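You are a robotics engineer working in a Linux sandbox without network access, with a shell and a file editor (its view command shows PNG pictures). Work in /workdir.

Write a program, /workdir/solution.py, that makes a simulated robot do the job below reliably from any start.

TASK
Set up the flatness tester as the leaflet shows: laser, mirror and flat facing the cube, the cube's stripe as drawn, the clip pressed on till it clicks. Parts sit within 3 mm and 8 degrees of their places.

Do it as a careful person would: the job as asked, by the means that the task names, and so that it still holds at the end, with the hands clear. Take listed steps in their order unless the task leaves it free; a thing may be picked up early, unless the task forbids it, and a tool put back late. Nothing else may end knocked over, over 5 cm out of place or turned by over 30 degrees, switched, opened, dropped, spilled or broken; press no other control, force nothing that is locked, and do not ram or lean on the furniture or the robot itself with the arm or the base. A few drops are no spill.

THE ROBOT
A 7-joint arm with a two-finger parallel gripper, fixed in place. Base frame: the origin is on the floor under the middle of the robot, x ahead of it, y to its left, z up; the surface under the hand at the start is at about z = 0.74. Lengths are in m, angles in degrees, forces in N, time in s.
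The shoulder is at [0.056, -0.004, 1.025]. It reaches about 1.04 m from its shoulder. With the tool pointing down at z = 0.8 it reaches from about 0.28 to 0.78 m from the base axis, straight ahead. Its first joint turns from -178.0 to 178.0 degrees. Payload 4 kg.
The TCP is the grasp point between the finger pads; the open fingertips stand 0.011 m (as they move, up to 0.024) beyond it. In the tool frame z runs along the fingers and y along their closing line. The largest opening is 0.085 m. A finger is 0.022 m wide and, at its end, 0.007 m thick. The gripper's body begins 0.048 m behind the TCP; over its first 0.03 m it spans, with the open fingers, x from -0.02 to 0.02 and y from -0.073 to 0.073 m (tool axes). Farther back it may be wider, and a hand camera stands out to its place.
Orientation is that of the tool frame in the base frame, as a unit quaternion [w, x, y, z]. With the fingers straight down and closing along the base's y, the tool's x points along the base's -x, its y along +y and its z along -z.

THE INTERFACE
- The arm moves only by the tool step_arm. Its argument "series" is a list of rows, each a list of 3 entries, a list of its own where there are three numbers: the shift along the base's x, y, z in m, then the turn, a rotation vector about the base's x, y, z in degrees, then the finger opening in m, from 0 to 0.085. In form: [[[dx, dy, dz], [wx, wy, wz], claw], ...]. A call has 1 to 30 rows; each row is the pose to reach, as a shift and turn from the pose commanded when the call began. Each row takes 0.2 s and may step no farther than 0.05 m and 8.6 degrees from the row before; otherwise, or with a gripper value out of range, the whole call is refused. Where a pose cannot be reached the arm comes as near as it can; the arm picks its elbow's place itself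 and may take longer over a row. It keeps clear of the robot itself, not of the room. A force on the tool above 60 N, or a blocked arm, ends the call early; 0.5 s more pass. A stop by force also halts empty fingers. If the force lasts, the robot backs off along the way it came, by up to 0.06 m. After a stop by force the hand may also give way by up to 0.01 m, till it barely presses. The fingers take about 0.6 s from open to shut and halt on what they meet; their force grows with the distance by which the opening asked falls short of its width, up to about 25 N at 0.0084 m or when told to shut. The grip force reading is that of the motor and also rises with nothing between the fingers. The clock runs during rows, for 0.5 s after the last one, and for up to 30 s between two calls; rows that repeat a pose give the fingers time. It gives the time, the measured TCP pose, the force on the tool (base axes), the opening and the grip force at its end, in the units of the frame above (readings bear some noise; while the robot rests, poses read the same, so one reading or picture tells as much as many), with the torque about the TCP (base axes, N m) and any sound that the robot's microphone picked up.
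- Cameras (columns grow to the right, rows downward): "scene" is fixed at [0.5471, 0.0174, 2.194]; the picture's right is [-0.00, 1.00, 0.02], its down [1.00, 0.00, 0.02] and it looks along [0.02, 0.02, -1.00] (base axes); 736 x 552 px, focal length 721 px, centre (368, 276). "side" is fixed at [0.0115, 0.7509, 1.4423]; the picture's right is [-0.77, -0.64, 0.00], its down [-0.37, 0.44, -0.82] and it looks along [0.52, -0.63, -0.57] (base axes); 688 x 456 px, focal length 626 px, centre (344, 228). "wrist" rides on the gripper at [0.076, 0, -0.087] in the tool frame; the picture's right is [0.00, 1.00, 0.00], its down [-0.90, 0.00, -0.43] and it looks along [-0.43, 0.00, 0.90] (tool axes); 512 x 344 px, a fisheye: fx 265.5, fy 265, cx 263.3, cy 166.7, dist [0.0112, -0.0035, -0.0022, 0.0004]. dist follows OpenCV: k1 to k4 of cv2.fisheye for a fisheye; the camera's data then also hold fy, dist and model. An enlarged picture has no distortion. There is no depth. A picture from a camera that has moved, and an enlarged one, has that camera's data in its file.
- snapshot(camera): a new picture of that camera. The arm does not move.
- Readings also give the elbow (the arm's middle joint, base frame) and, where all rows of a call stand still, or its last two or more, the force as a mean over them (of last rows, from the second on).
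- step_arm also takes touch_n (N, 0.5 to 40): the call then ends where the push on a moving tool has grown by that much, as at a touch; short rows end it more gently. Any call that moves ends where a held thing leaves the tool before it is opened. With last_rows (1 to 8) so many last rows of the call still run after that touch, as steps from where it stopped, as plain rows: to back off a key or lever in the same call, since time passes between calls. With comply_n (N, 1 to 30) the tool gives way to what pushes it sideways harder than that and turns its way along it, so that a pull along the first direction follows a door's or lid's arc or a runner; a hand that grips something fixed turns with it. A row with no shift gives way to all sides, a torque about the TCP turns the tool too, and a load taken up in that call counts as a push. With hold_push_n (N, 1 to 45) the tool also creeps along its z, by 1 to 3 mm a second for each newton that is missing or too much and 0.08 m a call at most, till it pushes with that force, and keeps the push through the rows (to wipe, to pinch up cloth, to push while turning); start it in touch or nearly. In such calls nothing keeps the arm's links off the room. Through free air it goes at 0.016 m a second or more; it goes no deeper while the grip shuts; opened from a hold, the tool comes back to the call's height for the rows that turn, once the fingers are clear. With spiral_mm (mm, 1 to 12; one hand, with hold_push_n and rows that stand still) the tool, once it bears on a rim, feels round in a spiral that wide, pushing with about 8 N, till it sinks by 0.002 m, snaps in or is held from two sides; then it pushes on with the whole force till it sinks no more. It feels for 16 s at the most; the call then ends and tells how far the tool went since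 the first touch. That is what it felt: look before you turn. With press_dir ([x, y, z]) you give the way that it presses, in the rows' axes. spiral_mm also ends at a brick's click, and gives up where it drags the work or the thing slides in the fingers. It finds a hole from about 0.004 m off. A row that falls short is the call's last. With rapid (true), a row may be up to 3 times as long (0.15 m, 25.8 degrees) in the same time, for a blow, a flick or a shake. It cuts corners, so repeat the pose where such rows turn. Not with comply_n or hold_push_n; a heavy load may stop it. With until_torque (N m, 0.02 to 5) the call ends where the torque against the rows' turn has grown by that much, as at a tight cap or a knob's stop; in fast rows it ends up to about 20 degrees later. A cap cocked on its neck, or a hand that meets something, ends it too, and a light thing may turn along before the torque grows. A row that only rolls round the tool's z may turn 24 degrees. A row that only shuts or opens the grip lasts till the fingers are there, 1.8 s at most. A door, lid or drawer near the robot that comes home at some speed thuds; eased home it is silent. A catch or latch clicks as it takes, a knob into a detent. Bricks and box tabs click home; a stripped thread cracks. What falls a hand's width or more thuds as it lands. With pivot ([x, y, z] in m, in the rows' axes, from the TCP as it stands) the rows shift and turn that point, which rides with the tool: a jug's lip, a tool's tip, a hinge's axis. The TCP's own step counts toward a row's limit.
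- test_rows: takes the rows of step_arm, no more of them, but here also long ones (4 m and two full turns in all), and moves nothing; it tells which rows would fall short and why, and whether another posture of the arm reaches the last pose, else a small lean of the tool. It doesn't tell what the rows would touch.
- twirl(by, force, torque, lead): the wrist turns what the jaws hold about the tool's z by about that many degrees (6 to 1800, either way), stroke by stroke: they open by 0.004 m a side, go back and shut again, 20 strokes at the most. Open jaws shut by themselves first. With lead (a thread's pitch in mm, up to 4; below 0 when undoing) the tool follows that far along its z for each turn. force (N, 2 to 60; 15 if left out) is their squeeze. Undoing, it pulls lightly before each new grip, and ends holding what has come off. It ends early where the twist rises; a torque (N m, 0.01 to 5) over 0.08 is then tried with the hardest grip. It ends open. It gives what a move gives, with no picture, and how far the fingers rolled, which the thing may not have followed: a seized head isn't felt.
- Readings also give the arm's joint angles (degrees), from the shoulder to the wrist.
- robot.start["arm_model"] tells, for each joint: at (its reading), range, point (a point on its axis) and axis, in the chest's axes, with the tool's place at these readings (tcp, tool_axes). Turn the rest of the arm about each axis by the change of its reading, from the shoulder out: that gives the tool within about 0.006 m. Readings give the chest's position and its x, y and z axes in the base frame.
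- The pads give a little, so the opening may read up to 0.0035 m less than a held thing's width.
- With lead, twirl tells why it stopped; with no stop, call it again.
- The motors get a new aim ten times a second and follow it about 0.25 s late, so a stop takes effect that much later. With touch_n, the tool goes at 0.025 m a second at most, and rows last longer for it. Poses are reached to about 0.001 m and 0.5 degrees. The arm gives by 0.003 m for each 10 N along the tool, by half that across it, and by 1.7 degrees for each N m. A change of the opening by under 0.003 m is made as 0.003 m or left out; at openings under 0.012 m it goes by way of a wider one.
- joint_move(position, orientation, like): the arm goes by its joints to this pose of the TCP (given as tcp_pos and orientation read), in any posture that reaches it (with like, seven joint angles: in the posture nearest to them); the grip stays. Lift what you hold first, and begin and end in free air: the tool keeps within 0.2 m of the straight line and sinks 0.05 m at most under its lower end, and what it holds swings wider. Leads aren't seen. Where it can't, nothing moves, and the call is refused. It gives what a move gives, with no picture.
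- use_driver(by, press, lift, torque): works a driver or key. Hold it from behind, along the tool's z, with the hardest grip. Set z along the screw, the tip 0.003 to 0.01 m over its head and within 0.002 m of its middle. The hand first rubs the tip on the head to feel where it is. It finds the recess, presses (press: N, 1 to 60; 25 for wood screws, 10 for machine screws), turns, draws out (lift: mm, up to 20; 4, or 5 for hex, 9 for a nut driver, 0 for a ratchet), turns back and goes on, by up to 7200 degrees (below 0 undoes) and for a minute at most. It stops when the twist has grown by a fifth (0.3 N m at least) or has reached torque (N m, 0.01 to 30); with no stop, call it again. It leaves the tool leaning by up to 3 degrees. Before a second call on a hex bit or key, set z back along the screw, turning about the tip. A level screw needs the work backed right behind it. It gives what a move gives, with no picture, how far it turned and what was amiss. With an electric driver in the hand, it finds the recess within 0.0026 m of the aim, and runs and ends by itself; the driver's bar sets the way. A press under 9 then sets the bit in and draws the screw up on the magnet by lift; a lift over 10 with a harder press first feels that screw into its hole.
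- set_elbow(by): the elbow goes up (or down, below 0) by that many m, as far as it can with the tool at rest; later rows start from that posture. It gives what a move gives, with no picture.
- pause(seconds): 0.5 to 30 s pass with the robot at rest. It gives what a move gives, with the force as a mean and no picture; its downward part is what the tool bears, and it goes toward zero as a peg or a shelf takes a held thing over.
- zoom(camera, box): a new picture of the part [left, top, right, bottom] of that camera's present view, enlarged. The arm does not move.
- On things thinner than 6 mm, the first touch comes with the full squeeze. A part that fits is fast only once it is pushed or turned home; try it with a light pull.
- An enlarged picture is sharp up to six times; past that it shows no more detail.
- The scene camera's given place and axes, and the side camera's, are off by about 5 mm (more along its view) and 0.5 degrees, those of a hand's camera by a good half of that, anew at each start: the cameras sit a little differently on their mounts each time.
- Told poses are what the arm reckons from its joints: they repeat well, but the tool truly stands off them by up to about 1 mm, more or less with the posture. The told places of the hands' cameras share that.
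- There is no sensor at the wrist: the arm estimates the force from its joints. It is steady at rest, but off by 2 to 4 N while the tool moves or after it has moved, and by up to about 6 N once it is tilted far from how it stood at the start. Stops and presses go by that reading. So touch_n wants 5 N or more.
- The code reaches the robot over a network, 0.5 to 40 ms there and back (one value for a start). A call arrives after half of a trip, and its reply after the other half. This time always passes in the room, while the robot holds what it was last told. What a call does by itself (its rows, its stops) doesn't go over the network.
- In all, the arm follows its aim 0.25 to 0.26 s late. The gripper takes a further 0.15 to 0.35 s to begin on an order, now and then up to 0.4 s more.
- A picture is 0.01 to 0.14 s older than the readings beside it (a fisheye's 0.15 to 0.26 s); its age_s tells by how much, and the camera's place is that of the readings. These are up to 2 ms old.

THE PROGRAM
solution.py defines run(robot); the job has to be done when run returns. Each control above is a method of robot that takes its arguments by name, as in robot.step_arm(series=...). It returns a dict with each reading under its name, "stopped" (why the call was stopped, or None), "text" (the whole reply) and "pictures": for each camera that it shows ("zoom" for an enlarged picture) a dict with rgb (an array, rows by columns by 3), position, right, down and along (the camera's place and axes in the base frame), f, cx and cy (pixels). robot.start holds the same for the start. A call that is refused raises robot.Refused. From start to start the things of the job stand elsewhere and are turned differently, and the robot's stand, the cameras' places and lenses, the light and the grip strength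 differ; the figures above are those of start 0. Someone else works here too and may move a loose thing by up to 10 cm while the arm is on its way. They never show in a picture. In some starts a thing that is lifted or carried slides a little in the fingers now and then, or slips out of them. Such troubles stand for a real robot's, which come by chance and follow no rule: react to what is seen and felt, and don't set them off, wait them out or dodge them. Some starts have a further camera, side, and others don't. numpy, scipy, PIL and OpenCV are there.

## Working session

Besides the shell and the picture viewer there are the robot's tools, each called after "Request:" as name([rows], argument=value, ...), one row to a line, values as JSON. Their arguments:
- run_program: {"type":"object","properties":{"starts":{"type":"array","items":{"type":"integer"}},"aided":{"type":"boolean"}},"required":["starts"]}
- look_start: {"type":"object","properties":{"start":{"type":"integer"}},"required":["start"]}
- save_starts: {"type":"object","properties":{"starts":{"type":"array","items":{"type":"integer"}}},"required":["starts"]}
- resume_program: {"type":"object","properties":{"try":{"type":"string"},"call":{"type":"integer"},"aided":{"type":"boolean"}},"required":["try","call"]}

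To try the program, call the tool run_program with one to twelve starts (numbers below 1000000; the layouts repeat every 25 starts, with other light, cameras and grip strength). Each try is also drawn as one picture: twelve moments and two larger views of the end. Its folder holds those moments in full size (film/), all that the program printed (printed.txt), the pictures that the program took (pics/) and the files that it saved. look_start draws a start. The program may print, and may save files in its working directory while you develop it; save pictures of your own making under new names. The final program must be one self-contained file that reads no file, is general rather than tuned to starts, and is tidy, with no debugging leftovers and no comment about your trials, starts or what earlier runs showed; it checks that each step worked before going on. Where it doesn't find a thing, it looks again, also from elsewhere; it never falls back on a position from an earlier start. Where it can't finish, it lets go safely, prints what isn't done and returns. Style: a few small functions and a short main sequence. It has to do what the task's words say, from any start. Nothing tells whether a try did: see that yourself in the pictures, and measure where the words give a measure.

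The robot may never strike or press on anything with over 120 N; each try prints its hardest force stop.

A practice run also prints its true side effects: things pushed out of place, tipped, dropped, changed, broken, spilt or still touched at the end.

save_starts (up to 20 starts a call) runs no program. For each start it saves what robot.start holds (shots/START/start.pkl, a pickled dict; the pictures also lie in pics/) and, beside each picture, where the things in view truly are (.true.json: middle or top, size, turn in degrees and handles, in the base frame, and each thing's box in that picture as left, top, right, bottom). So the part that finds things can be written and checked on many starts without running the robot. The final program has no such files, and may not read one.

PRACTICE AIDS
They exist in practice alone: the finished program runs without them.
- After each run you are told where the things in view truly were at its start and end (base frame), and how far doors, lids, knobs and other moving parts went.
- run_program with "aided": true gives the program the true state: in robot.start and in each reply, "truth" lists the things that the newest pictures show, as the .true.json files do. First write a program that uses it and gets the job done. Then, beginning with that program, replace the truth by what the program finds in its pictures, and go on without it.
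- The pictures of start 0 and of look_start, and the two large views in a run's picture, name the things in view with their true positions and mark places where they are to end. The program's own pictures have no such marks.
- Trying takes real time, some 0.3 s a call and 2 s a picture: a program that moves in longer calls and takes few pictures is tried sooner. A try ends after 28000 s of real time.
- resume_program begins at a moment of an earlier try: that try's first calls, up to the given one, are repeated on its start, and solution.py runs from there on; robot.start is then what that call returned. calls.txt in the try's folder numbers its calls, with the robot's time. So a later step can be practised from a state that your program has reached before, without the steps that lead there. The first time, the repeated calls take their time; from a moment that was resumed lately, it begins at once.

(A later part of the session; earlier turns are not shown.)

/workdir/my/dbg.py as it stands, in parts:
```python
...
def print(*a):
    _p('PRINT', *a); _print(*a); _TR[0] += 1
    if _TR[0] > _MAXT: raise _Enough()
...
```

View /workdir/my/m1.png

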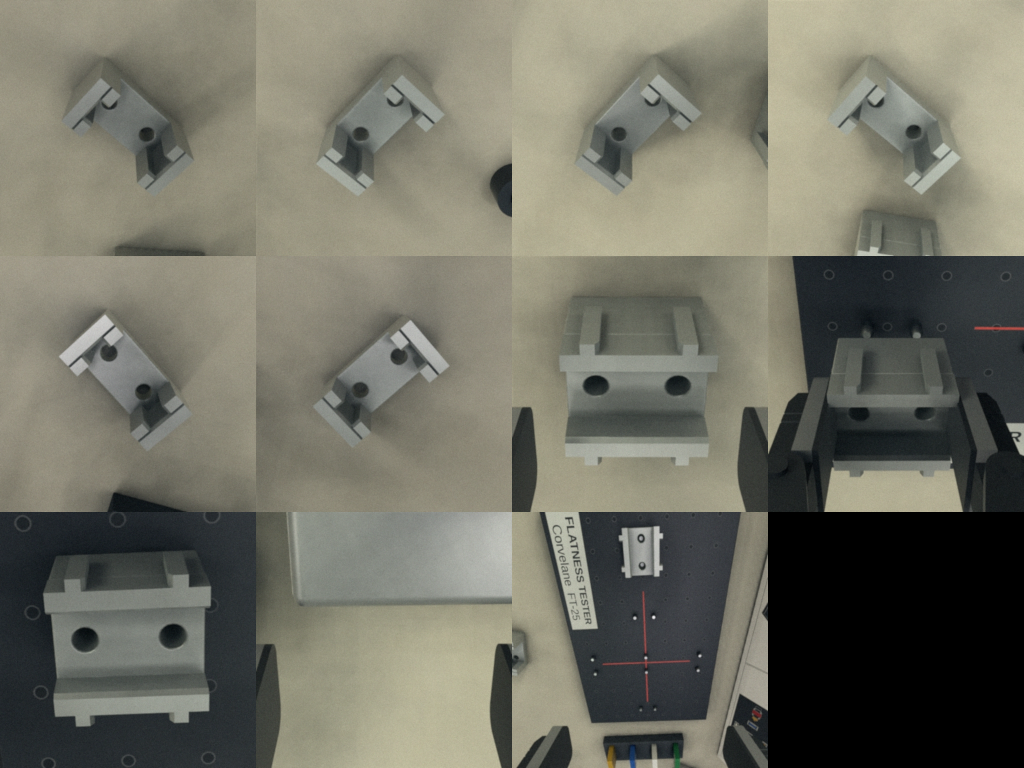

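Request:
run_program(starts=[12,13,14,15,16])

```text
start 12: the program ran to its end; ended at 702 s after 349 calls; force stops 0; side effects: none; picture: runs/025_start12/film.png
truly, at the start (base frame, m): breadboard middle [0.629, -0.017, 0.752], turned -89.0 degrees; slotted holder middle [0.497, -0.21, 0.757], turned 1.0 degrees; gold flat middle [0.575, -0.205, 0.768], turned -94.0 degrees; slotted holder middle [0.369, -0.108, 0.757], turned 108.0 degrees; blue lens middle [0.613, -0.207, 0.768], turned -94.0 degrees; slotted holder middle [0.566, -0.308, 0.757], turned -41.0 degrees; white screen middle [0.651, -0.21, 0.768], turned -94.0 degrees; slotted holder middle [0.446, -0.158, 0.757], turned -13.0 degrees; green mirror middle [0.689, -0.213, 0.768], turned -94.0 degrees; cube seat middle [0.626, 0.318, 0.753], turned 107.0 degrees; splitter cube middle [0.404, -0.001, 0.752], turned 164.0 degrees; laser cradle middle [0.469, -0.061, 0.756], turned -70.0 degrees; laser middle [0.677, 0.223, 0.752], turned -2.0 degrees; laser clip middle [0.498, 0.293, 0.749], turned 18.0 degrees; blue plug middle [0.433, 0.363, 0.747], turned 0.0 degrees; green plug middle [0.386, 0.363, 0.747], turned 0.0 degrees
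truly, at the end (base frame, m): breadboard middle [0.629, -0.017, 0.752], turned -89.0 degrees; slotted holder middle [0.7, -0.046, 0.773], turned 91.0 degrees; gold flat middle [0.7, -0.046, 0.789], turned -89.0 degrees; slotted holder middle [0.559, -0.049, 0.773], turned 91.0 degrees; blue lens middle [0.629, 0.015, 0.789], turned 1.0 degrees; slotted holder middle [0.628, 0.016, 0.773], turned -179.0 degrees; white screen middle [0.56, -0.049, 0.789], turned -89.0 degrees; slotted holder middle [0.631, -0.125, 0.773], turned 1.0 degrees; green mirror middle [0.631, -0.125, 0.789], turned -179.0 degrees; cube seat middle [0.629, -0.047, 0.769], turned 91.0 degrees; splitter cube middle [0.629, -0.047, 0.788], turned 91.0 degrees; laser cradle middle [0.627, 0.081, 0.772], turned -89.0 degrees; laser middle [0.626, 0.078, 0.788], turned -90.0 degrees; laser clip middle [0.627, 0.081, 0.79], turned 91.0 degrees; slotted block middle [0.632, -0.209, 0.749], turned -94.0 degrees; leaflet middle [0.869, -0.015, 0.873], turned -90.0 degrees
The flatness tester is set up.

start 13: the program ran to its end; ended at 758 s after 373 calls; force stops 0; side effects: none; picture: runs/025_start13/film.png
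truly, at the start (base frame, m): breadboard middle [0.458, -0.002, 0.752], turned 103.0 degrees; slotted holder middle [0.427, -0.209, 0.757], turned -105.0 degrees; gold flat middle [0.622, -0.186, 0.768], turned -89.0 degrees; slotted holder middle [0.799, -0.26, 0.757], turned -69.0 degrees; blue lens middle [0.66, -0.185, 0.768], turned -89.0 degrees; slotted holder middle [0.81, -0.337, 0.757], turned 148.0 degrees; white screen middle [0.698, -0.185, 0.768], turned -89.0 degrees; slotted holder middle [0.706, -0.297, 0.757], turned -13.0 degrees; green mirror middle [0.736, -0.184, 0.768], turned -89.0 degrees; cube seat middle [0.641, 0.054, 0.753], turned 173.0 degrees; splitter cube middle [0.571, 0.201, 0.752], turned 71.0 degrees; laser cradle middle [0.386, 0.221, 0.756], turned 25.0 degrees; laser middle [0.695, 0.251, 0.752], turned -166.0 degrees; laser clip middle [0.7, 0.09, 0.749], turned 91.0 degrees; disk rest middle [0.505, -0.405, 0.752], turned 90.0 degrees; disk rest middle [0.505, -0.46, 0.752], turned 90.0 degrees
truly, at the end (base frame, m): breadboard middle [0.458, -0.002, 0.752], turned 103.0 degrees; slotted holder middle [0.466, -0.034, 0.773], turned -167.0 degrees; gold flat middle [0.384, 0.011, 0.789], turned 103.0 degrees; slotted holder middle [0.384, 0.011, 0.773], turned 103.0 degrees; blue lens middle [0.466, -0.034, 0.789], turned -167.0 degrees; slotted holder middle [0.52, 0.044, 0.773], turned -77.0 degrees; white screen middle [0.52, 0.043, 0.789], turned -77.0 degrees; slotted holder middle [0.434, 0.104, 0.773], turned 13.0 degrees; green mirror middle [0.434, 0.104, 0.789], turned 13.0 degrees; cube seat middle [0.451, 0.028, 0.769], turned -76.0 degrees; splitter cube middle [0.451, 0.028, 0.788], turned -76.0 degrees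; laser cradle middle [0.481, -0.097, 0.772], turned -76.0 degrees; laser middle [0.481, -0.094, 0.788], turned 104.0 degrees; laser clip middle [0.481, -0.097, 0.79], turned -76.0 degrees; slotted block middle [0.679, -0.185, 0.749], turned -89.0 degrees; leaflet middle [0.868, -0.002, 0.873], turned -90.0 degrees
Looking again: the seat is not where it was
The flatness tester is set up.

start 14: the program ran to its end; ended at 992 s after 469 calls; force stops 0; side effects: none; picture: runs/025_start14/film.png
truly, at the start (base frame, m): breadboard middle [0.626, 0.076, 0.752], turned -89.0 degrees; slotted holder middle [0.814, -0.197, 0.757], turned 169.0 degrees; gold flat middle [0.61, -0.16, 0.768], turned -121.0 degrees; slotted holder middle [0.458, -0.093, 0.757], turned -79.0 degrees; blue lens middle [0.642, -0.18, 0.768], turned -121.0 degrees; slotted holder middle [0.351, -0.129, 0.757], turned 151.0 degrees; white screen middle [0.675, -0.2, 0.768], turned -121.0 degrees; slotted holder middle [0.525, -0.189, 0.757], turned 145.0 degrees; green mirror middle [0.707, -0.219, 0.768], turned -121.0 degrees; cube seat middle [0.763, 0.303, 0.753], turned -91.0 degrees; splitter cube middle [0.309, 0.182, 0.752], turned 146.0 degrees; laser cradle middle [0.474, 0.172, 0.756], turned -40.0 degrees; laser middle [0.432, 0.07, 0.752], turned 125.0 degrees; laser clip middle [0.61, 0.326, 0.749], turned -116.0 degrees; disk rest middle [0.505, -0.355, 0.752], turned 90.0 degrees; disk rest middle [0.505, -0.41, 0.752], turned 90.0 degrees
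truly, at the end (base frame, m): breadboard middle [0.626, 0.076, 0.752], turned -89.0 degrees; slotted holder middle [0.626, 0.109, 0.773], turned 180.0 degrees; gold flat middle [0.697, 0.047, 0.789], turned -89.0 degrees; slotted holder middle [0.628, -0.032, 0.773], turned -179.0 degrees; blue lens middle [0.626, 0.109, 0.789], turned 0.0 degrees; slotted holder middle [0.557, 0.045, 0.773], turned -89.0 degrees; white screen middle [0.557, 0.045, 0.789], turned -89.0 degrees; slotted holder middle [0.697, 0.047, 0.773], turned -89.0 degrees; green mirror middle [0.628, -0.033, 0.789], turned -179.0 degrees; cube seat middle [0.627, 0.046, 0.769], turned -89.0 degrees; splitter cube middle [0.627, 0.046, 0.788], turned 91.0 degrees; laser cradle middle [0.625, 0.174, 0.772], turned -89.0 degrees; laser middle [0.625, 0.17, 0.788], turned -89.0 degrees; laser clip middle [0.625, 0.174, 0.79], turned -89.0 degrees; slotted block middle [0.659, -0.19, 0.749], turned -121.0 degrees; leaflet middle [0.862, 0.048, 0.873], turned -92.0 degrees
Looking again: there is no room to grip the lens holder
Looking again: there is no room to grip the lens holder
Looking again: there is no room to grip the lens holder
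The flatness tester is set up.

start 15: the program ran to its end; ended at 753 s after 366 calls; force stops 0; side effects: none; picture: runs/025_start15/film.png
truly, at the start (base frame, m): breadboard middle [0.669, 0.117, 0.752], turned -91.0 degrees; slotted holder middle [0.496, -0.111, 0.757], turned 137.0 degrees; gold flat middle [0.634, -0.095, 0.768], turned -77.0 degrees; slotted holder middle [0.46, 0.065, 0.757], turned -67.0 degrees; blue lens middle [0.671, -0.087, 0.768], turned -77.0 degrees; slotted holder middle [0.576, -0.113, 0.757], turned -102.0 degrees; white screen middle [0.709, -0.079, 0.768], turned -77.0 degrees; slotted holder middle [0.82, -0.158, 0.757], turned -25.0 degrees; green mirror middle [0.746, -0.07, 0.768], turned -77.0 degrees; cube seat middle [0.489, 0.196, 0.753], turned 11.0 degrees; splitter cube middle [0.738, 0.487, 0.752], turned -91.0 degrees; laser cradle middle [0.638, 0.403, 0.756], turned -23.0 degrees; laser middle [0.684, 0.319, 0.752], turned 72.0 degrees; laser clip middle [0.473, 0.252, 0.749], turned 86.0 degrees
truly, at the end (base frame, m): breadboard middle [0.669, 0.117, 0.752], turned -91.0 degrees; slotted holder middle [0.599, 0.088, 0.773], turned -91.0 degrees; gold flat middle [0.739, 0.086, 0.789], turned -90.0 degrees; slotted holder middle [0.738, 0.086, 0.773], turned -91.0 degrees; blue lens middle [0.669, 0.149, 0.789], turned -1.0 degrees; slotted holder middle [0.667, 0.009, 0.773], turned 179.0 degrees; white screen middle [0.599, 0.088, 0.789], turned -91.0 degrees; slotted holder middle [0.669, 0.149, 0.773], turned -1.0 degrees; green mirror middle [0.667, 0.008, 0.789], turned 179.0 degrees; cube seat middle [0.668, 0.087, 0.769], turned 89.0 degrees; splitter cube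 middle [0.669, 0.087, 0.788], turned -92.0 degrees; laser cradle middle [0.67, 0.215, 0.772], turned -92.0 degrees; laser middle [0.671, 0.212, 0.788], turned -92.0 degrees; laser clip middle [0.67, 0.215, 0.79], turned -92.0 degrees; slotted block middle [0.69, -0.083, 0.749], turned -77.0 degrees; disk rest middle [0.555, -0.255, 0.752], turned 90.0 degrees
The flatness tester is set up.

start 16: the program ran to its end; ended at 835 s after 392 calls; force stops 0; side effects: none; picture: runs/025_start16/film.png
truly, at the start (base frame, m): breadboard middle [0.474, -0.088, 0.752], turned 171.0 degrees; slotted holder middle [0.41, -0.337, 0.757], turned 123.0 degrees; gold flat middle [0.586, -0.306, 0.768], turned -62.0 degrees; slotted holder middle [0.421, -0.274, 0.757], turned 164.0 degrees; blue lens middle [0.619, -0.288, 0.768], turned -62.0 degrees; slotted holder middle [0.691, 0.027, 0.757], turned -174.0 degrees; white screen middle [0.653, -0.271, 0.768], turned -62.0 degrees; slotted holder middle [0.84, -0.344, 0.757], turned 60.0 degrees; green mirror middle [0.686, -0.253, 0.768], turned -62.0 degrees; cube seat middle [0.763, 0.094, 0.753], turned -81.0 degrees; splitter cube middle [0.75, 0.22, 0.752], turned -176.0 degrees; laser cradle middle [0.694, 0.279, 0.756], turned 27.0 degrees; laser middle [0.759, 0.012, 0.752], turned 103.0 degrees; laser clip middle [0.591, 0.251, 0.749], turned -26.0 degrees; blue plug middle [0.483, 0.313, 0.747], turned 0.0 degrees; green plug middle [0.436, 0.313, 0.747], turned 0.0 degrees
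truly, at the end (base frame, m): breadboard middle [0.474, -0.088, 0.752], turned 171.0 degrees; slotted holder middle [0.507, -0.093, 0.773], turned 81.0 degrees; gold flat middle [0.433, -0.153, 0.789], turned 171.0 degrees; slotted holder middle [0.455, -0.014, 0.773], turned -9.0 degrees; blue lens middle [0.507, -0.094, 0.789], turned -99.0 degrees; slotted holder middle [0.433, -0.153, 0.773], turned 171.0 degrees; white screen middle [0.456, -0.015, 0.789], turned -9.0 degrees; slotted holder middle [0.367, -0.071, 0.773], turned -99.0 degrees; green mirror middle [0.367, -0.071, 0.789], turned 81.0 degrees; cube seat middle [0.445, -0.083, 0.769], turned -9.0 degrees; splitter cube middle [0.445, -0.083, 0.788], turned 171.0 degrees; laser cradle middle [0.571, -0.103, 0.772], turned -9.0 degrees; laser middle [0.568, -0.103, 0.788], turned 171.0 degrees; laser clip middle [0.571, -0.103, 0.79], turned 171.0 degrees; slotted block middle [0.636, -0.279, 0.749], turned -62.0 degrees; blue plug middle [0.483, 0.313, 0.747], turned 0.0 degrees
Looking again: stopped in row 8: the held thing left the tool; the commanded pose is now the measured one
The flatness tester is set up.
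```

```bash
cd /workdir; cat > my/chk.py <<'E'
import re,sys,numpy as np
PL={'laser cradle':(-98,0,.772,0,180),'cube seat':(30,0,.769,0,180),'splitter cube':(30,0,.788,0,180),'laser':(-94.5,0,.788,0,360),
    'laser clip':(-98,0,.790,0,180),'gold flat':(30,70,.789,0,360),'green mirror':(108,0,.789,-90,360),'white screen':(30,-70,.789,0,180),'blue lens':(-33,0,.789,90,180)}
H=[(30,70,.773,0,180),(108,0,.773,-90,180),(30,-70,.773,0,180),(-33,0,.773,90,180)]
for line in sys.stdin:
    if not line.strip(): continue
    tag,rest=line.split(':',1)
    it=[(n.strip(),np.array([float(x),float(y),float(z)]),float(t)) for n,x,y,z,t in re.findall(r'([a-z ]+?) middle \[(\S+), (\S+), (\S+)\], turned (\S+)',rest)]
    _,b,bt=it[0]; a=np.radians(bt); R=np.array([[np.cos(a),-np.sin(a)],[np.sin(a),np.cos(a)]])
    def err(p,t,g): return (np.linalg.norm(np.r_[p[:2]-b[:2]-R@np.array(g[:2])/1000,p[2]-g[2]])*1000, abs((t-bt-g[3]+g[4]/2)%g[4]-g[4]/2))
    E=[(n,*(err(p,t,PL[n]) if n in PL else min(err(p,t,g) for g in H))) for n,p,t in it if n in PL or n=='slotted holder']
    print(tag,len(E),'parts; worst mm %s %.1f'%max(E,key=lambda e:e[1])[:2],'; worst deg',max(E,key=lambda e:e[2])[::2])
E
python3 my/chk.py <<'E'
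12: breadboard middle [0.629, -0.017, 0.752], turned -89.0 degrees; slotted holder middle [0.7, -0.046, 0.773], turned 91.0 degrees; gold flat middle [0.7, -0.046, 0.789], turned -89.0 degrees; slotted holder middle [0.559, -0.049, 0.773], turned 91.0 degrees; blue lens middle [0.629, 0.015, 0.789], turned 1.0 degrees; slotted holder middle [0.628, 0.016, 0.773], turned -179.0 degrees; white screen middle [0.56, -0.049, 0.789], turned -89.0 degrees; slotted holder middle [0.631, -0.125, 0.773], turned 1.0 degrees; green mirror middle [0.631, -0.125, 0.789], turned -179.0 degrees; cube seat middle [0.629, -0.047, 0.769], turned 91.0 degrees; splitter cube middle [0.629, -0.047, 0.788], turned 91.0 degrees; laser cradle middle [0.627, 0.081, 0.772], turned -89.0 degrees; laser middle [0.626, 0.078, 0.788], turned -90.0 degrees; laser clip middle [0.627, 0.081, 0.79], turned 91.0 degrees
13: breadboard middle [0.458, -0.002, 0.752], turned 103.0 degrees; slotted holder middle [0.466, -0.034, 0.773], turned -167.0 degrees; gold flat middle [0.384, 0.011, 0.789], turned 103.0 degrees; slotted holder middle [0.384, 0.011, 0.773], turned 103.0 degrees; blue lens middle [0.466, -0.034, 0.789], turned -167.0 degrees; slotted holder middle [0.52, 0.044, 0.773], turned -77.0 degrees; white screen middle [0.52, 0.043, 0.789], turned -77.0 degrees; slotted holder middle [0.434, 0.104, 0.773], turned 13.0 degrees; green mirror middle [0.434, 0.104, 0.789], turned 13.0 degrees; cube seat middle [0.451, 0.028, 0.769], turned -76.0 degrees; splitter cube middle [0.451, 0.028, 0.788], turned -76.0 degrees; laser cradle middle [0.481, -0.097, 0.772], turned -76.0 degrees; laser middle [0.481, -0.094, 0.788], turned 104.0 degrees; laser clip middle [0.481, -0.097, 0.79], turned -76.0 degrees
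14: breadboard middle [0.626, 0.076, 0.752], turned -89.0 degrees; slotted holder middle [0.626, 0.109, 0.773], turned 180.0 degrees; gold flat middle [0.697, 0.047, 0.789], turned -89.0 degrees; slotted holder middle [0.628, -0.032, 0.773], turned -179.0 degrees; blue lens middle [0.626, 0.109, 0.789], turned 0.0 degrees; slotted holder middle [0.557, 0.045, 0.773], turned -89.0 degrees; white screen middle [0.557, 0.045, 0.789], turned -89.0 degrees; slotted holder middle [0.697, 0.047, 0.773], turned -89.0 degrees; green mirror middle [0.628, -0.033, 0.789], turned -179.0 degrees; cube seat middle [0.627, 0.046, 0.769], turned -89.0 degrees; splitter cube middle [0.627, 0.046, 0.788], turned 91.0 degrees; laser cradle middle [0.625, 0.174, 0.772], turned -89.0 degrees; laser middle [0.625, 0.17, 0.788], turned -89.0 degrees; laser clip middle [0.625, 0.174, 0.79], turned -89.0 degrees
15: breadboard middle [0.669, 0.117, 0.752], turned -91.0 degrees; slotted holder middle [0.599, 0.088, 0.773], turned -91.0 degrees; gold flat middle [0.739, 0.086, 0.789], turned -90.0 degrees; slotted holder middle [0.738, 0.086, 0.773], turned -91.0 degrees; blue lens middle [0.669, 0.149, 0.789], turned -1.0 degrees; slotted holder middle [0.667, 0.009, 0.773], turned 179.0 degrees; white screen middle [0.599, 0.088, 0.789], turned -91.0 degrees; slotted holder middle [0.669, 0.149, 0.773], turned -1.0 degrees; green mirror middle [0.667, 0.008, 0.789], turned 179.0 degrees; cube seat middle [0.668, 0.087, 0.769], turned 89.0 degrees; splitter cube middle [0.669, 0.087, 0.788], turned -92.0 degrees; laser cradle middle [0.67, 0.215, 0.772], turned -92.0 degrees; laser middle [0.671, 0.212, 0.788], turned -92.0 degrees; laser clip middle [0.67, 0.215, 0.79], turned -92.0 degrees
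16: breadboard middle [0.474, -0.088, 0.752], turned 171.0 degrees; slotted holder middle [0.507, -0.093, 0.773], turned 81.0 degrees; gold flat middle [0.433, -0.153, 0.789], turned 171.0 degrees; slotted holder middle [0.455, -0.014, 0.773], turned -9.0 degrees; blue lens middle [0.507, -0.094, 0.789], turned -99.0 degrees; slotted holder middle [0.433, -0.153, 0.773], turned 171.0 degrees; white screen middle [0.456, -0.015, 0.789], turned -9.0 degrees; slotted holder middle [0.367, -0.071, 0.773], turned -99.0 degrees; green mirror middle [0.367, -0.071, 0.789], turned 81.0 degrees; cube seat middle [0.445, -0.083, 0.769], turned -9.0 degrees; splitter cube middle [0.445, -0.083, 0.788], turned 171.0 degrees; laser cradle middle [0.571, -0.103, 0.772], turned -9.0 degrees; laser middle [0.568, -0.103, 0.788], turned 171.0 degrees; laser clip middle [0.571, -0.103, 0.79], turned 171.0 degrees
E
```

```text
12 13 parts; worst mm laser 1.4 ; worst deg ('laser', 1.0)
13 13 parts; worst mm laser 1.7 ; worst deg ('cube seat', 1.0)
14 13 parts; worst mm green mirror 1.0 ; worst deg ('slotted holder', 1.0)
15 13 parts; worst mm blue lens 1.1 ; worst deg ('gold flat', 1.0)
16 13 parts; worst mm white screen 1.1 ; worst deg ('slotted holder', 0.0)
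```

View /workdir/runs/025_start14/film.png

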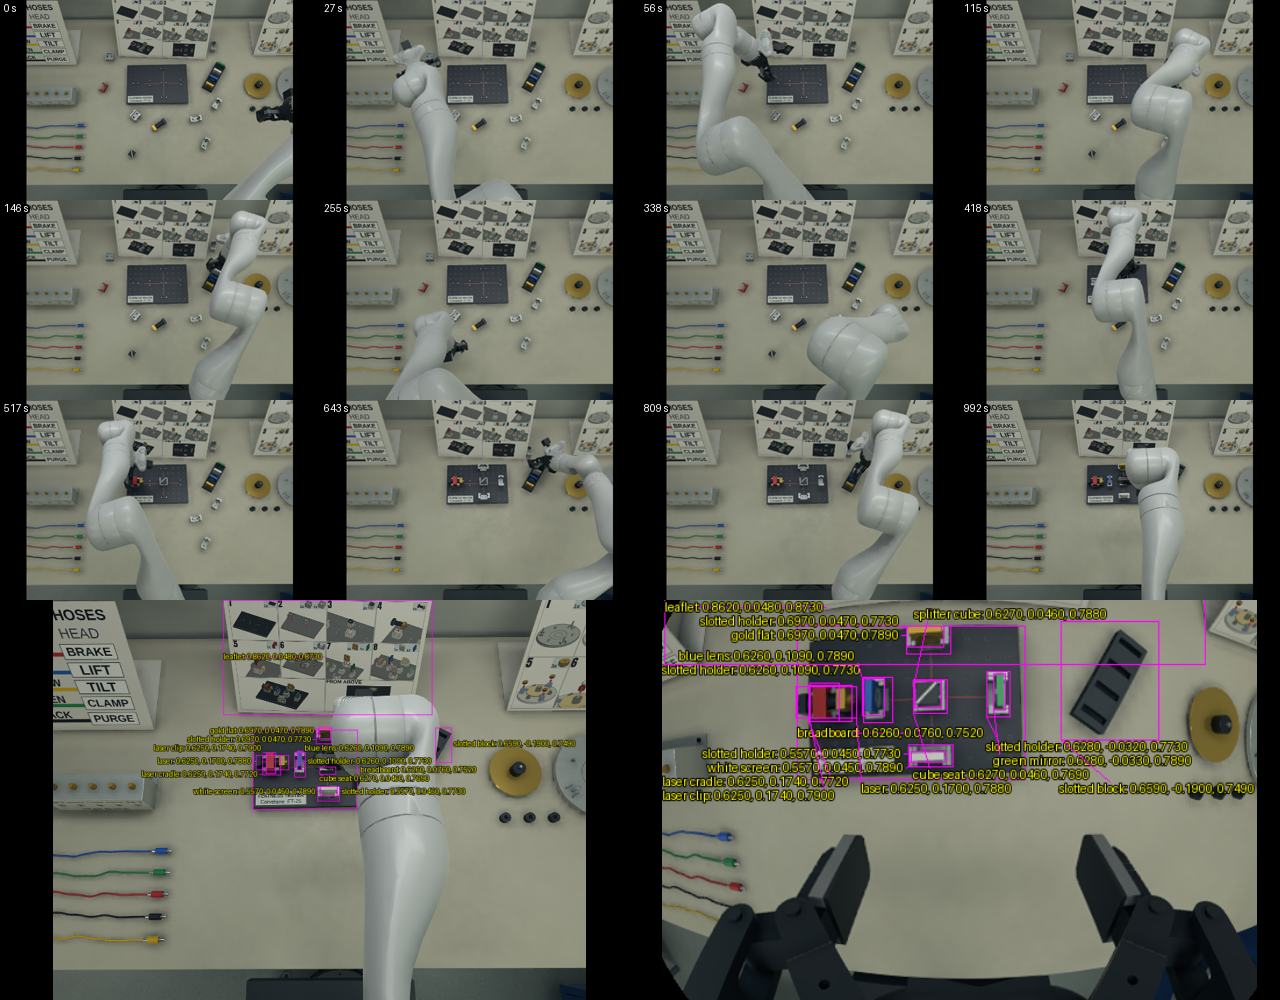

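View /workdir/runs/025_start16/film.png

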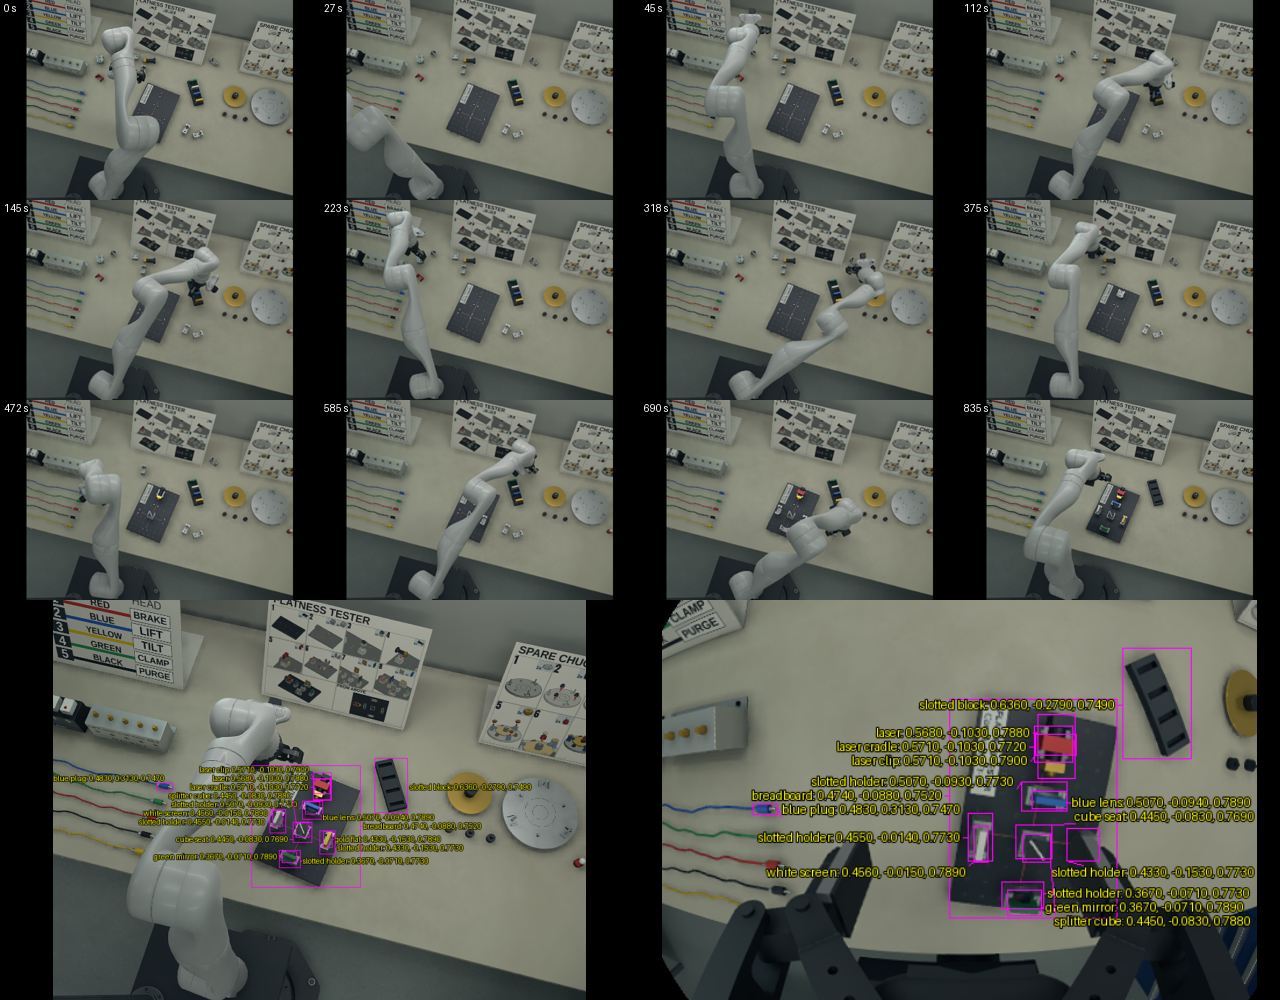

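Request:
run_program(starts=[17,18,19,20,21,22,23,24])

```text
start 17: the program ran to its end; ended at 722 s after 346 calls; force stops 0; side effects: none; picture: runs/026_start17/film.png
truly, at the start (base frame, m): breadboard middle [0.611, -0.172, 0.752], turned 88.0 degrees; slotted holder middle [0.754, -0.504, 0.757], turned -125.0 degrees; gold flat middle [0.592, -0.391, 0.768], turned -73.0 degrees; slotted holder middle [0.527, -0.484, 0.757], turned -43.0 degrees; blue lens middle [0.628, -0.38, 0.768], turned -73.0 degrees; slotted holder middle [0.414, -0.348, 0.757], turned -118.0 degrees; white screen middle [0.664, -0.369, 0.768], turned -73.0 degrees; slotted holder middle [0.373, -0.443, 0.757], turned 142.0 degrees; green mirror middle [0.701, -0.358, 0.768], turned -73.0 degrees; cube seat middle [0.763, 0.122, 0.753], turned 28.0 degrees; splitter cube middle [0.455, -0.138, 0.752], turned -156.0 degrees; laser cradle middle [0.498, 0.042, 0.756], turned -118.0 degrees; laser middle [0.632, 0.038, 0.752], turned 7.0 degrees; laser clip middle [0.381, -0.001, 0.749], turned -71.0 degrees; blue plug middle [0.433, 0.213, 0.747], turned 0.0 degrees; green plug middle [0.386, 0.213, 0.747], turned 0.0 degrees
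truly, at the end (base frame, m): breadboard middle [0.611, -0.172, 0.752], turned 88.0 degrees; slotted holder middle [0.682, -0.144, 0.773], turned -92.0 degrees; gold flat middle [0.542, -0.14, 0.789], turned 88.0 degrees; slotted holder middle [0.614, -0.064, 0.773], turned 178.0 degrees; blue lens middle [0.609, -0.206, 0.789], turned -1.0 degrees; slotted holder middle [0.61, -0.205, 0.773], turned 179.0 degrees; white screen middle [0.682, -0.145, 0.789], turned -92.0 degrees; slotted holder middle [0.542, -0.14, 0.773], turned -92.0 degrees; green mirror middle [0.615, -0.064, 0.789], turned -2.0 degrees; cube seat middle [0.612, -0.142, 0.769], turned 89.0 degrees; splitter cube middle [0.612, -0.142, 0.788], turned 89.0 degrees; laser cradle middle [0.608, -0.27, 0.772], turned -90.0 degrees; laser middle [0.609, -0.267, 0.788], turned 90.0 degrees; laser clip middle [0.608, -0.27, 0.79], turned 89.0 degrees; blue plug middle [0.433, 0.213, 0.747], turned 0.0 degrees; green plug middle [0.386, 0.213, 0.747], turned 0.0 degrees
The flatness tester is set up.

start 18: the program ran to its end; ended at 762 s after 378 calls; force stops 0; side effects: none; picture: runs/026_start18/film.png
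truly, at the start (base frame, m): breadboard middle [0.655, 0.035, 0.752], turned -90.0 degrees; slotted holder middle [0.478, -0.031, 0.757], turned 152.0 degrees; gold flat middle [0.589, -0.16, 0.768], turned -92.0 degrees; slotted holder middle [0.484, -0.113, 0.757], turned -132.0 degrees; blue lens middle [0.627, -0.161, 0.768], turned -92.0 degrees; slotted holder middle [0.688, -0.25, 0.757], turned 18.0 degrees; white screen middle [0.665, -0.163, 0.768], turned -92.0 degrees; slotted holder middle [0.586, -0.249, 0.757], turned -133.0 degrees; green mirror middle [0.703, -0.164, 0.768], turned -92.0 degrees; cube seat middle [0.493, 0.035, 0.753], turned -5.0 degrees; splitter cube middle [0.545, 0.293, 0.752], turned 163.0 degrees; laser cradle middle [0.454, 0.11, 0.756], turned 74.0 degrees; laser middle [0.667, 0.358, 0.752], turned -75.0 degrees; laser clip middle [0.795, 0.203, 0.749], turned 35.0 degrees; black plug middle [0.342, 0.413, 0.747], turned 0.0 degrees; red plug middle [0.389, 0.413, 0.747], turned 0.0 degrees
truly, at the end (base frame, m): breadboard middle [0.655, 0.035, 0.752], turned -90.0 degrees; slotted holder middle [0.655, -0.073, 0.773], turned -180.0 degrees; gold flat middle [0.726, 0.005, 0.789], turned -90.0 degrees; slotted holder middle [0.725, 0.005, 0.773], turned -90.0 degrees; blue lens middle [0.655, 0.069, 0.789], turned 180.0 degrees; slotted holder middle [0.655, 0.069, 0.773], turned 0.0 degrees; white screen middle [0.586, 0.005, 0.789], turned -90.0 degrees; slotted holder middle [0.585, 0.005, 0.773], turned -90.0 degrees; green mirror middle [0.655, -0.073, 0.789], turned -180.0 degrees; cube seat middle [0.655, 0.006, 0.769], turned -90.0 degrees; splitter cube middle [0.655, 0.006, 0.788], turned 90.0 degrees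; laser cradle middle [0.655, 0.133, 0.772], turned 90.0 degrees; laser middle [0.654, 0.13, 0.788], turned -90.0 degrees; laser clip middle [0.655, 0.133, 0.79], turned -90.0 degrees; slotted block middle [0.646, -0.162, 0.749], turned -92.0 degrees; leaflet middle [0.915, -0.062, 0.873], turned -88.0 degrees
Looking again: the seat is not where it was
The flatness tester is set up.

start 19: the program ran to its end; ended at 721 s after 353 calls; force stops 0; side effects: none; picture: runs/026_start19/film.png
truly, at the start (base frame, m): breadboard middle [0.598, 0.03, 0.752], turned -89.0 degrees; slotted holder middle [0.437, -0.066, 0.757], turned 18.0 degrees; gold flat middle [0.493, -0.238, 0.768], turned -90.0 degrees; slotted holder middle [0.724, -0.402, 0.757], turned 146.0 degrees; blue lens middle [0.531, -0.238, 0.768], turned -90.0 degrees; slotted holder middle [0.698, -0.209, 0.757], turned -1.0 degrees; white screen middle [0.569, -0.238, 0.768], turned -90.0 degrees; slotted holder middle [0.726, -0.274, 0.757], turned -28.0 degrees; green mirror middle [0.607, -0.238, 0.768], turned -90.0 degrees; cube seat middle [0.525, 0.321, 0.753], turned 44.0 degrees; splitter cube middle [0.716, 0.278, 0.752], turned 178.0 degrees; laser cradle middle [0.648, 0.342, 0.756], turned -59.0 degrees; laser middle [0.4, 0.014, 0.752], turned 153.0 degrees; laser clip middle [0.335, 0.153, 0.749], turned 2.0 degrees; blue plug middle [0.433, 0.363, 0.747], turned 0.0 degrees; green plug middle [0.386, 0.363, 0.747], turned 0.0 degrees
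truly, at the end (base frame, m): breadboard middle [0.598, 0.03, 0.752], turned -89.0 degrees; slotted holder middle [0.669, 0.002, 0.773], turned 91.0 degrees; gold flat middle [0.669, 0.002, 0.789], turned -89.0 degrees; slotted holder middle [0.598, 0.063, 0.773], turned -179.0 degrees; blue lens middle [0.598, 0.063, 0.789], turned 1.0 degrees; slotted holder middle [0.601, -0.078, 0.773], turned 1.0 degrees; white screen middle [0.53, -0.001, 0.789], turned -89.0 degrees; slotted holder middle [0.529, -0.001, 0.773], turned -89.0 degrees; green mirror middle [0.601, -0.078, 0.789], turned -179.0 degrees; cube seat middle [0.599, 0.0, 0.769], turned 91.0 degrees; splitter cube middle [0.599, 0.001, 0.788], turned -89.0 degrees; laser cradle middle [0.596, 0.128, 0.772], turned -90.0 degrees; laser middle [0.595, 0.125, 0.788], turned -90.0 degrees; laser clip middle [0.596, 0.128, 0.79], turned 91.0 degrees; slotted block middle [0.549, -0.238, 0.749], turned -90.0 degrees; leaflet middle [0.869, -0.023, 0.873], turned -89.0 degrees
The flatness tester is set up.

start 20: the program ran to its end; ended at 729 s after 359 calls; force stops 0; side effects: none; picture: runs/026_start20/film.png
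truly, at the start (base frame, m): breadboard middle [0.632, 0.039, 0.752], turned -82.0 degrees; slotted holder middle [0.433, -0.169, 0.757], turned 158.0 degrees; gold flat middle [0.548, -0.165, 0.768], turned -90.0 degrees; slotted holder middle [0.568, -0.25, 0.757], turned 71.0 degrees; blue lens middle [0.586, -0.165, 0.768], turned -90.0 degrees; slotted holder middle [0.443, -0.273, 0.757], turned 42.0 degrees; white screen middle [0.624, -0.165, 0.768], turned -90.0 degrees; slotted holder middle [0.729, -0.207, 0.757], turned 174.0 degrees; green mirror middle [0.662, -0.165, 0.768], turned -90.0 degrees; cube seat middle [0.455, -0.091, 0.753], turned -37.0 degrees; splitter cube middle [0.663, 0.247, 0.752], turned -116.0 degrees; laser cradle middle [0.604, 0.315, 0.756], turned -155.0 degrees; laser middle [0.419, 0.005, 0.752], turned 169.0 degrees; laser clip middle [0.427, 0.066, 0.749], turned -162.0 degrees; blue plug middle [0.433, 0.413, 0.747], turned 0.0 degrees; green plug middle [0.386, 0.413, 0.747], turned 0.0 degrees
truly, at the end (base frame, m): breadboard middle [0.632, 0.039, 0.752], turned -82.0 degrees; slotted holder middle [0.648, -0.068, 0.773], turned -172.0 degrees; gold flat middle [0.706, 0.019, 0.789], turned -82.0 degrees; slotted holder middle [0.706, 0.019, 0.773], turned 98.0 degrees; blue lens middle [0.628, 0.071, 0.789], turned 8.0 degrees; slotted holder middle [0.567, -0.001, 0.773], turned 98.0 degrees; white screen middle [0.568, -0.001, 0.789], turned -82.0 degrees; slotted holder middle [0.628, 0.071, 0.773], turned 8.0 degrees; green mirror middle [0.648, -0.069, 0.789], turned -172.0 degrees; cube seat middle [0.637, 0.009, 0.769], turned -82.0 degrees; splitter cube middle [0.637, 0.009, 0.788], turned -82.0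 degrees; laser cradle middle [0.618, 0.136, 0.772], turned 97.0 degrees; laser middle [0.618, 0.132, 0.788], turned -83.0 degrees; laser clip middle [0.618, 0.136, 0.79], turned -83.0 degrees; slotted block middle [0.605, -0.165, 0.749], turned -90.0 degrees; leaflet middle [0.863, 0.039, 0.873], turned -90.0 degrees
The flatness tester is set up.

start 21: the program ran to its end; ended at 821 s after 398 calls; force stops 0; side effects: none; picture: runs/026_start21/film.png
truly, at the start (base frame, m): breadboard middle [0.594, 0.117, 0.752], turned 93.0 degrees; slotted holder middle [0.379, -0.057, 0.757], turned -14.0 degrees; gold flat middle [0.568, -0.089, 0.768], turned -103.0 degrees; slotted holder middle [0.508, -0.197, 0.757], turned -10.0 degrees; blue lens middle [0.605, -0.097, 0.768], turned -103.0 degrees; slotted holder middle [0.74, -0.264, 0.757], turned 151.0 degrees; white screen middle [0.642, -0.106, 0.768], turned -103.0 degrees; slotted holder middle [0.736, -0.192, 0.757], turned 146.0 degrees; green mirror middle [0.679, -0.115, 0.768], turned -103.0 degrees; cube seat middle [0.444, -0.044, 0.753], turned 15.0 degrees; splitter cube middle [0.719, 0.303, 0.752], turned 48.0 degrees; laser cradle middle [0.53, 0.435, 0.756], turned 124.0 degrees; laser middle [0.692, 0.391, 0.752], turned 41.0 degrees; laser clip middle [0.405, 0.185, 0.749], turned 174.0 degrees; blue plug middle [0.433, 0.463, 0.747], turned 0.0 degrees; green plug middle [0.386, 0.463, 0.747], turned 0.0 degrees
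truly, at the end (base frame, m): breadboard middle [0.594, 0.117, 0.752], turned 93.0 degrees; slotted holder middle [0.588, 0.225, 0.773], turned -176.0 degrees; gold flat middle [0.523, 0.143, 0.789], turned 94.0 degrees; slotted holder middle [0.523, 0.143, 0.773], turned -86.0 degrees; blue lens middle [0.596, 0.085, 0.789], turned -177.0 degrees; slotted holder middle [0.663, 0.151, 0.773], turned 93.0 degrees; white screen middle [0.663, 0.151, 0.789], turned -87.0 degrees; slotted holder middle [0.596, 0.084, 0.773], turned 3.0 degrees; green mirror middle [0.589, 0.226, 0.789], turned 4.0 degrees; cube seat middle [0.593, 0.147, 0.769], turned 94.0 degrees; splitter cube middle [0.593, 0.148, 0.788], turned -86.0 degrees; laser cradle middle [0.6, 0.019, 0.772], turned 93.0 degrees; laser middle [0.6, 0.023, 0.788], turned 93.0 degrees; laser clip middle [0.6, 0.019, 0.79], turned -87.0 degrees; slotted block middle [0.624, -0.102, 0.749], turned -103.0 degrees; leaflet middle [0.869, 0.085, 0.873], turned -90.0 degrees
Looking again: stopped in row 9: the held thing left the tool; the commanded pose is now the measured one
The flatness tester is set up.

start 22: the program ran to its end; ended at 1940 s after 1300 calls; force stops 0; side effects: none; picture: runs/026_start22/film.png
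truly, at the start (base frame, m): breadboard middle [0.406, -0.563, 0.752], turned -137.0 degrees; slotted holder middle [-0.022, -0.628, 0.757], turned -92.0 degrees; gold flat middle [0.201, -0.671, 0.768], turned -154.0 degrees; slotted holder middle [0.088, -0.494, 0.757], turned -32.0 degrees; blue lens middle [0.218, -0.705, 0.768], turned -154.0 degrees; slotted holder middle [0.349, -0.849, 0.757], turned 96.0 degrees; white screen middle [0.234, -0.74, 0.768], turned -154.0 degrees; slotted holder middle [0.124, -0.604, 0.757], turned -123.0 degrees; green mirror middle [0.251, -0.774, 0.768], turned -154.0 degrees; cube seat middle [0.174, -0.486, 0.753], turned -77.0 degrees; splitter cube middle [0.546, -0.388, 0.752], turned 156.0 degrees; laser cradle middle [0.303, -0.398, 0.756], turned -179.0 degrees; laser middle [0.667, -0.356, 0.752], turned 142.0 degrees; laser clip middle [0.303, -0.311, 0.749], turned 139.0 degrees; green plug middle [0.494, -0.122, 0.747], turned -45.0 degrees; blue plug middle [0.527, -0.156, 0.747], turned -45.0 degrees
truly, at the end (base frame, m): breadboard middle [0.406, -0.563, 0.752], turned -137.0 degrees; slotted holder middle [-0.022, -0.628, 0.757], turned -92.0 degrees; gold flat middle [0.201, -0.671, 0.768], turned -154.0 degrees; slotted holder middle [0.088, -0.494, 0.757], turned -32.0 degrees; blue lens middle [0.218, -0.705, 0.768], turned -154.0 degrees; slotted holder middle [0.349, -0.849, 0.757], turned 96.0 degrees; white screen middle [0.234, -0.74, 0.768], turned -154.0 degrees; slotted holder middle [0.124, -0.604, 0.757], turned -123.0 degrees; green mirror middle [0.251, -0.774, 0.768], turned -154.0 degrees; cube seat middle [0.174, -0.486, 0.753], turned -77.0 degrees; splitter cube middle [0.546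, -0.388, 0.752], turned 156.0 degrees; laser cradle middle [0.303, -0.398, 0.756], turned -179.0 degrees; laser middle [0.667, -0.356, 0.752], turned 142.0 degrees; laser clip middle [0.303, -0.311, 0.749], turned 139.0 degrees; red plug middle [0.461, -0.089, 0.747], turned -45.0 degrees; black plug middle [0.428, -0.056, 0.747], turned -45.0 degrees
Looking again: the board was not found
Looking again: the board was not found
Looking again: the board was not found
Looking again: the board was not found
Looking again: the board was not found
Looking again: the board was not found
Looking again: the board was not found
Looking again: the board was not found
Looking again: the board was not found
Looking again: the board was not found
Looking again: the board was not found
Looking again: the board was not found
Looking again: the board was not found
Looking again: the board was not found
Looking again: the board was not found
Looking again: the board was not found
Looking again: the board was not found
Looking again: the board was not found
Looking again: the board was not found
Looking again: the board was not found
Looking again: the board was not found
Looking again: the board was not found
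Looking again: the board was not found
Looking again: the board was not found
Not done: cradle in its place, seat in its place, cube in its place, laser in its place, clip in its place, flat holder in its place, mirror holder in its place, screen holder in its place, lens holder in its place, flat in its place, mirror in its place, screen in its place, lens in its place, clip clicked

start 23: the program ran to its end; ended at 840 s after 407 calls; force stops 0; side effects: none; picture: runs/026_start23/film.png
truly, at the start (base frame, m): breadboard middle [0.616, 0.222, 0.752], turned -90.0 degrees; slotted holder middle [0.421, 0.07, 0.757], turned -97.0 degrees; gold flat middle [0.616, -0.025, 0.768], turned -63.0 degrees; slotted holder middle [0.854, -0.028, 0.757], turned 3.0 degrees; blue lens middle [0.65, -0.008, 0.768], turned -63.0 degrees; slotted holder middle [0.42, 0.158, 0.757], turned -11.0 degrees; white screen middle [0.684, 0.009, 0.768], turned -63.0 degrees; slotted holder middle [0.405, -0.019, 0.757], turned -49.0 degrees; green mirror middle [0.718, 0.026, 0.768], turned -63.0 degrees; cube seat middle [0.686, 0.422, 0.753], turned -148.0 degrees; splitter cube middle [0.343, 0.321, 0.752], turned 109.0 degrees; laser cradle middle [0.619, 0.442, 0.756], turned -27.0 degrees; laser middle [0.413, 0.254, 0.752], turned -7.0 degrees; laser clip middle [0.478, 0.555, 0.749], turned -173.0 degrees; disk rest middle [0.505, -0.155, 0.752], turned 90.0 degrees; master disk middle [0.615, -0.19, 0.765], turned 90.0 degrees
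truly, at the end (base frame, m): breadboard middle [0.616, 0.222, 0.752], turned -90.0 degrees; slotted holder middle [0.615, 0.114, 0.773], turned 180.0 degrees; gold flat middle [0.687, 0.191, 0.789], turned -91.0 degrees; slotted holder middle [0.616, 0.255, 0.773], turned 180.0 degrees; blue lens middle [0.616, 0.255, 0.789], turned 0.0 degrees; slotted holder middle [0.686, 0.191, 0.773], turned 90.0 degrees; white screen middle [0.547, 0.193, 0.789], turned -91.0 degrees; slotted holder middle [0.546, 0.193, 0.773], turned -91.0 degrees; green mirror middle [0.615, 0.114, 0.789], turned 180.0 degrees; cube seat middle [0.616, 0.192, 0.769], turned -90.0 degrees; splitter cube middle [0.617, 0.191, 0.788], turned -90.0 degrees; laser cradle middle [0.617, 0.32, 0.772], turned -91.0 degrees; laser middle [0.616, 0.317, 0.788], turned -91.0 degrees; laser clip middle [0.617, 0.32, 0.79], turned -91.0 degrees; slotted block middle [0.667, 0.0, 0.749], turned -63.0 degrees; disk rest middle [0.505, -0.155, 0.752], turned 90.0 degrees
Looking again: stopped in row 5: the held thing left the tool; the commanded pose is now the measured one
The flatness tester is set up.

start 24: the program ran to its end; ended at 915 s after 441 calls; force stops 0; side effects: none; picture: runs/026_start24/film.png
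truly, at the start (base frame, m): breadboard middle [0.612, -0.045, 0.752], turned -76.0 degrees; slotted holder middle [0.452, -0.274, 0.757], turned -43.0 degrees; gold flat middle [0.551, -0.259, 0.768], turned -103.0 degrees; slotted holder middle [0.602, -0.383, 0.757], turned -132.0 degrees; blue lens middle [0.588, -0.268, 0.768], turned -103.0 degrees; slotted holder middle [0.402, -0.346, 0.757], turned 69.0 degrees; white screen middle [0.625, -0.277, 0.768], turned -103.0 degrees; slotted holder middle [0.73, -0.307, 0.757], turned -171.0 degrees; green mirror middle [0.662, -0.285, 0.768], turned -103.0 degrees; cube seat middle [0.42, -0.012, 0.753], turned 149.0 degrees; splitter cube middle [0.72, 0.2, 0.752], turned 151.0 degrees; laser cradle middle [0.295, 0.199, 0.756], turned -16.0 degrees; laser middle [0.796, 0.22, 0.752], turned -106.0 degrees; laser clip middle [0.519, 0.167, 0.749], turned 171.0 degrees; slotted block middle [0.606, -0.272, 0.749], turned -103.0 degrees; leaflet middle [0.861, -0.06, 0.873], turned -89.0 degrees
truly, at the end (base frame, m): breadboard middle [0.612, -0.045, 0.752], turned -76.0 degrees; slotted holder middle [0.551, -0.091, 0.773], turned 104.0 degrees; gold flat middle [0.688, -0.058, 0.789], turned -76.0 degrees; slotted holder middle [0.687, -0.058, 0.773], turned -76.0 degrees; blue lens middle [0.604, -0.014, 0.789], turned -166.0 degrees; slotted holder middle [0.604, -0.014, 0.773], turned 14.0 degrees; white screen middle [0.551, -0.092, 0.789], turned -76.0 degrees; slotted holder middle [0.638, -0.151, 0.773], turned 14.0 degrees; green mirror middle [0.638, -0.151, 0.789], turned -166.0 degrees; cube seat middle [0.619, -0.074, 0.769], turned 104.0 degrees; splitter cube middle [0.62, -0.074,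 0.788], turned 104.0 degrees; laser cradle middle [0.588, 0.049, 0.772], turned -76.0 degrees; laser middle [0.59, 0.046, 0.788], turned -76.0 degrees; laser clip middle [0.588, 0.049, 0.79], turned 104.0 degrees; leaflet middle [0.861, -0.06, 0.873], turned -89.0 degrees; slotted block middle [0.606, -0.272, 0.749], turned -103.0 degrees
Looking again: the laser is not where it was
Looking again: the clip will not go in
The flatness tester is set up.
```

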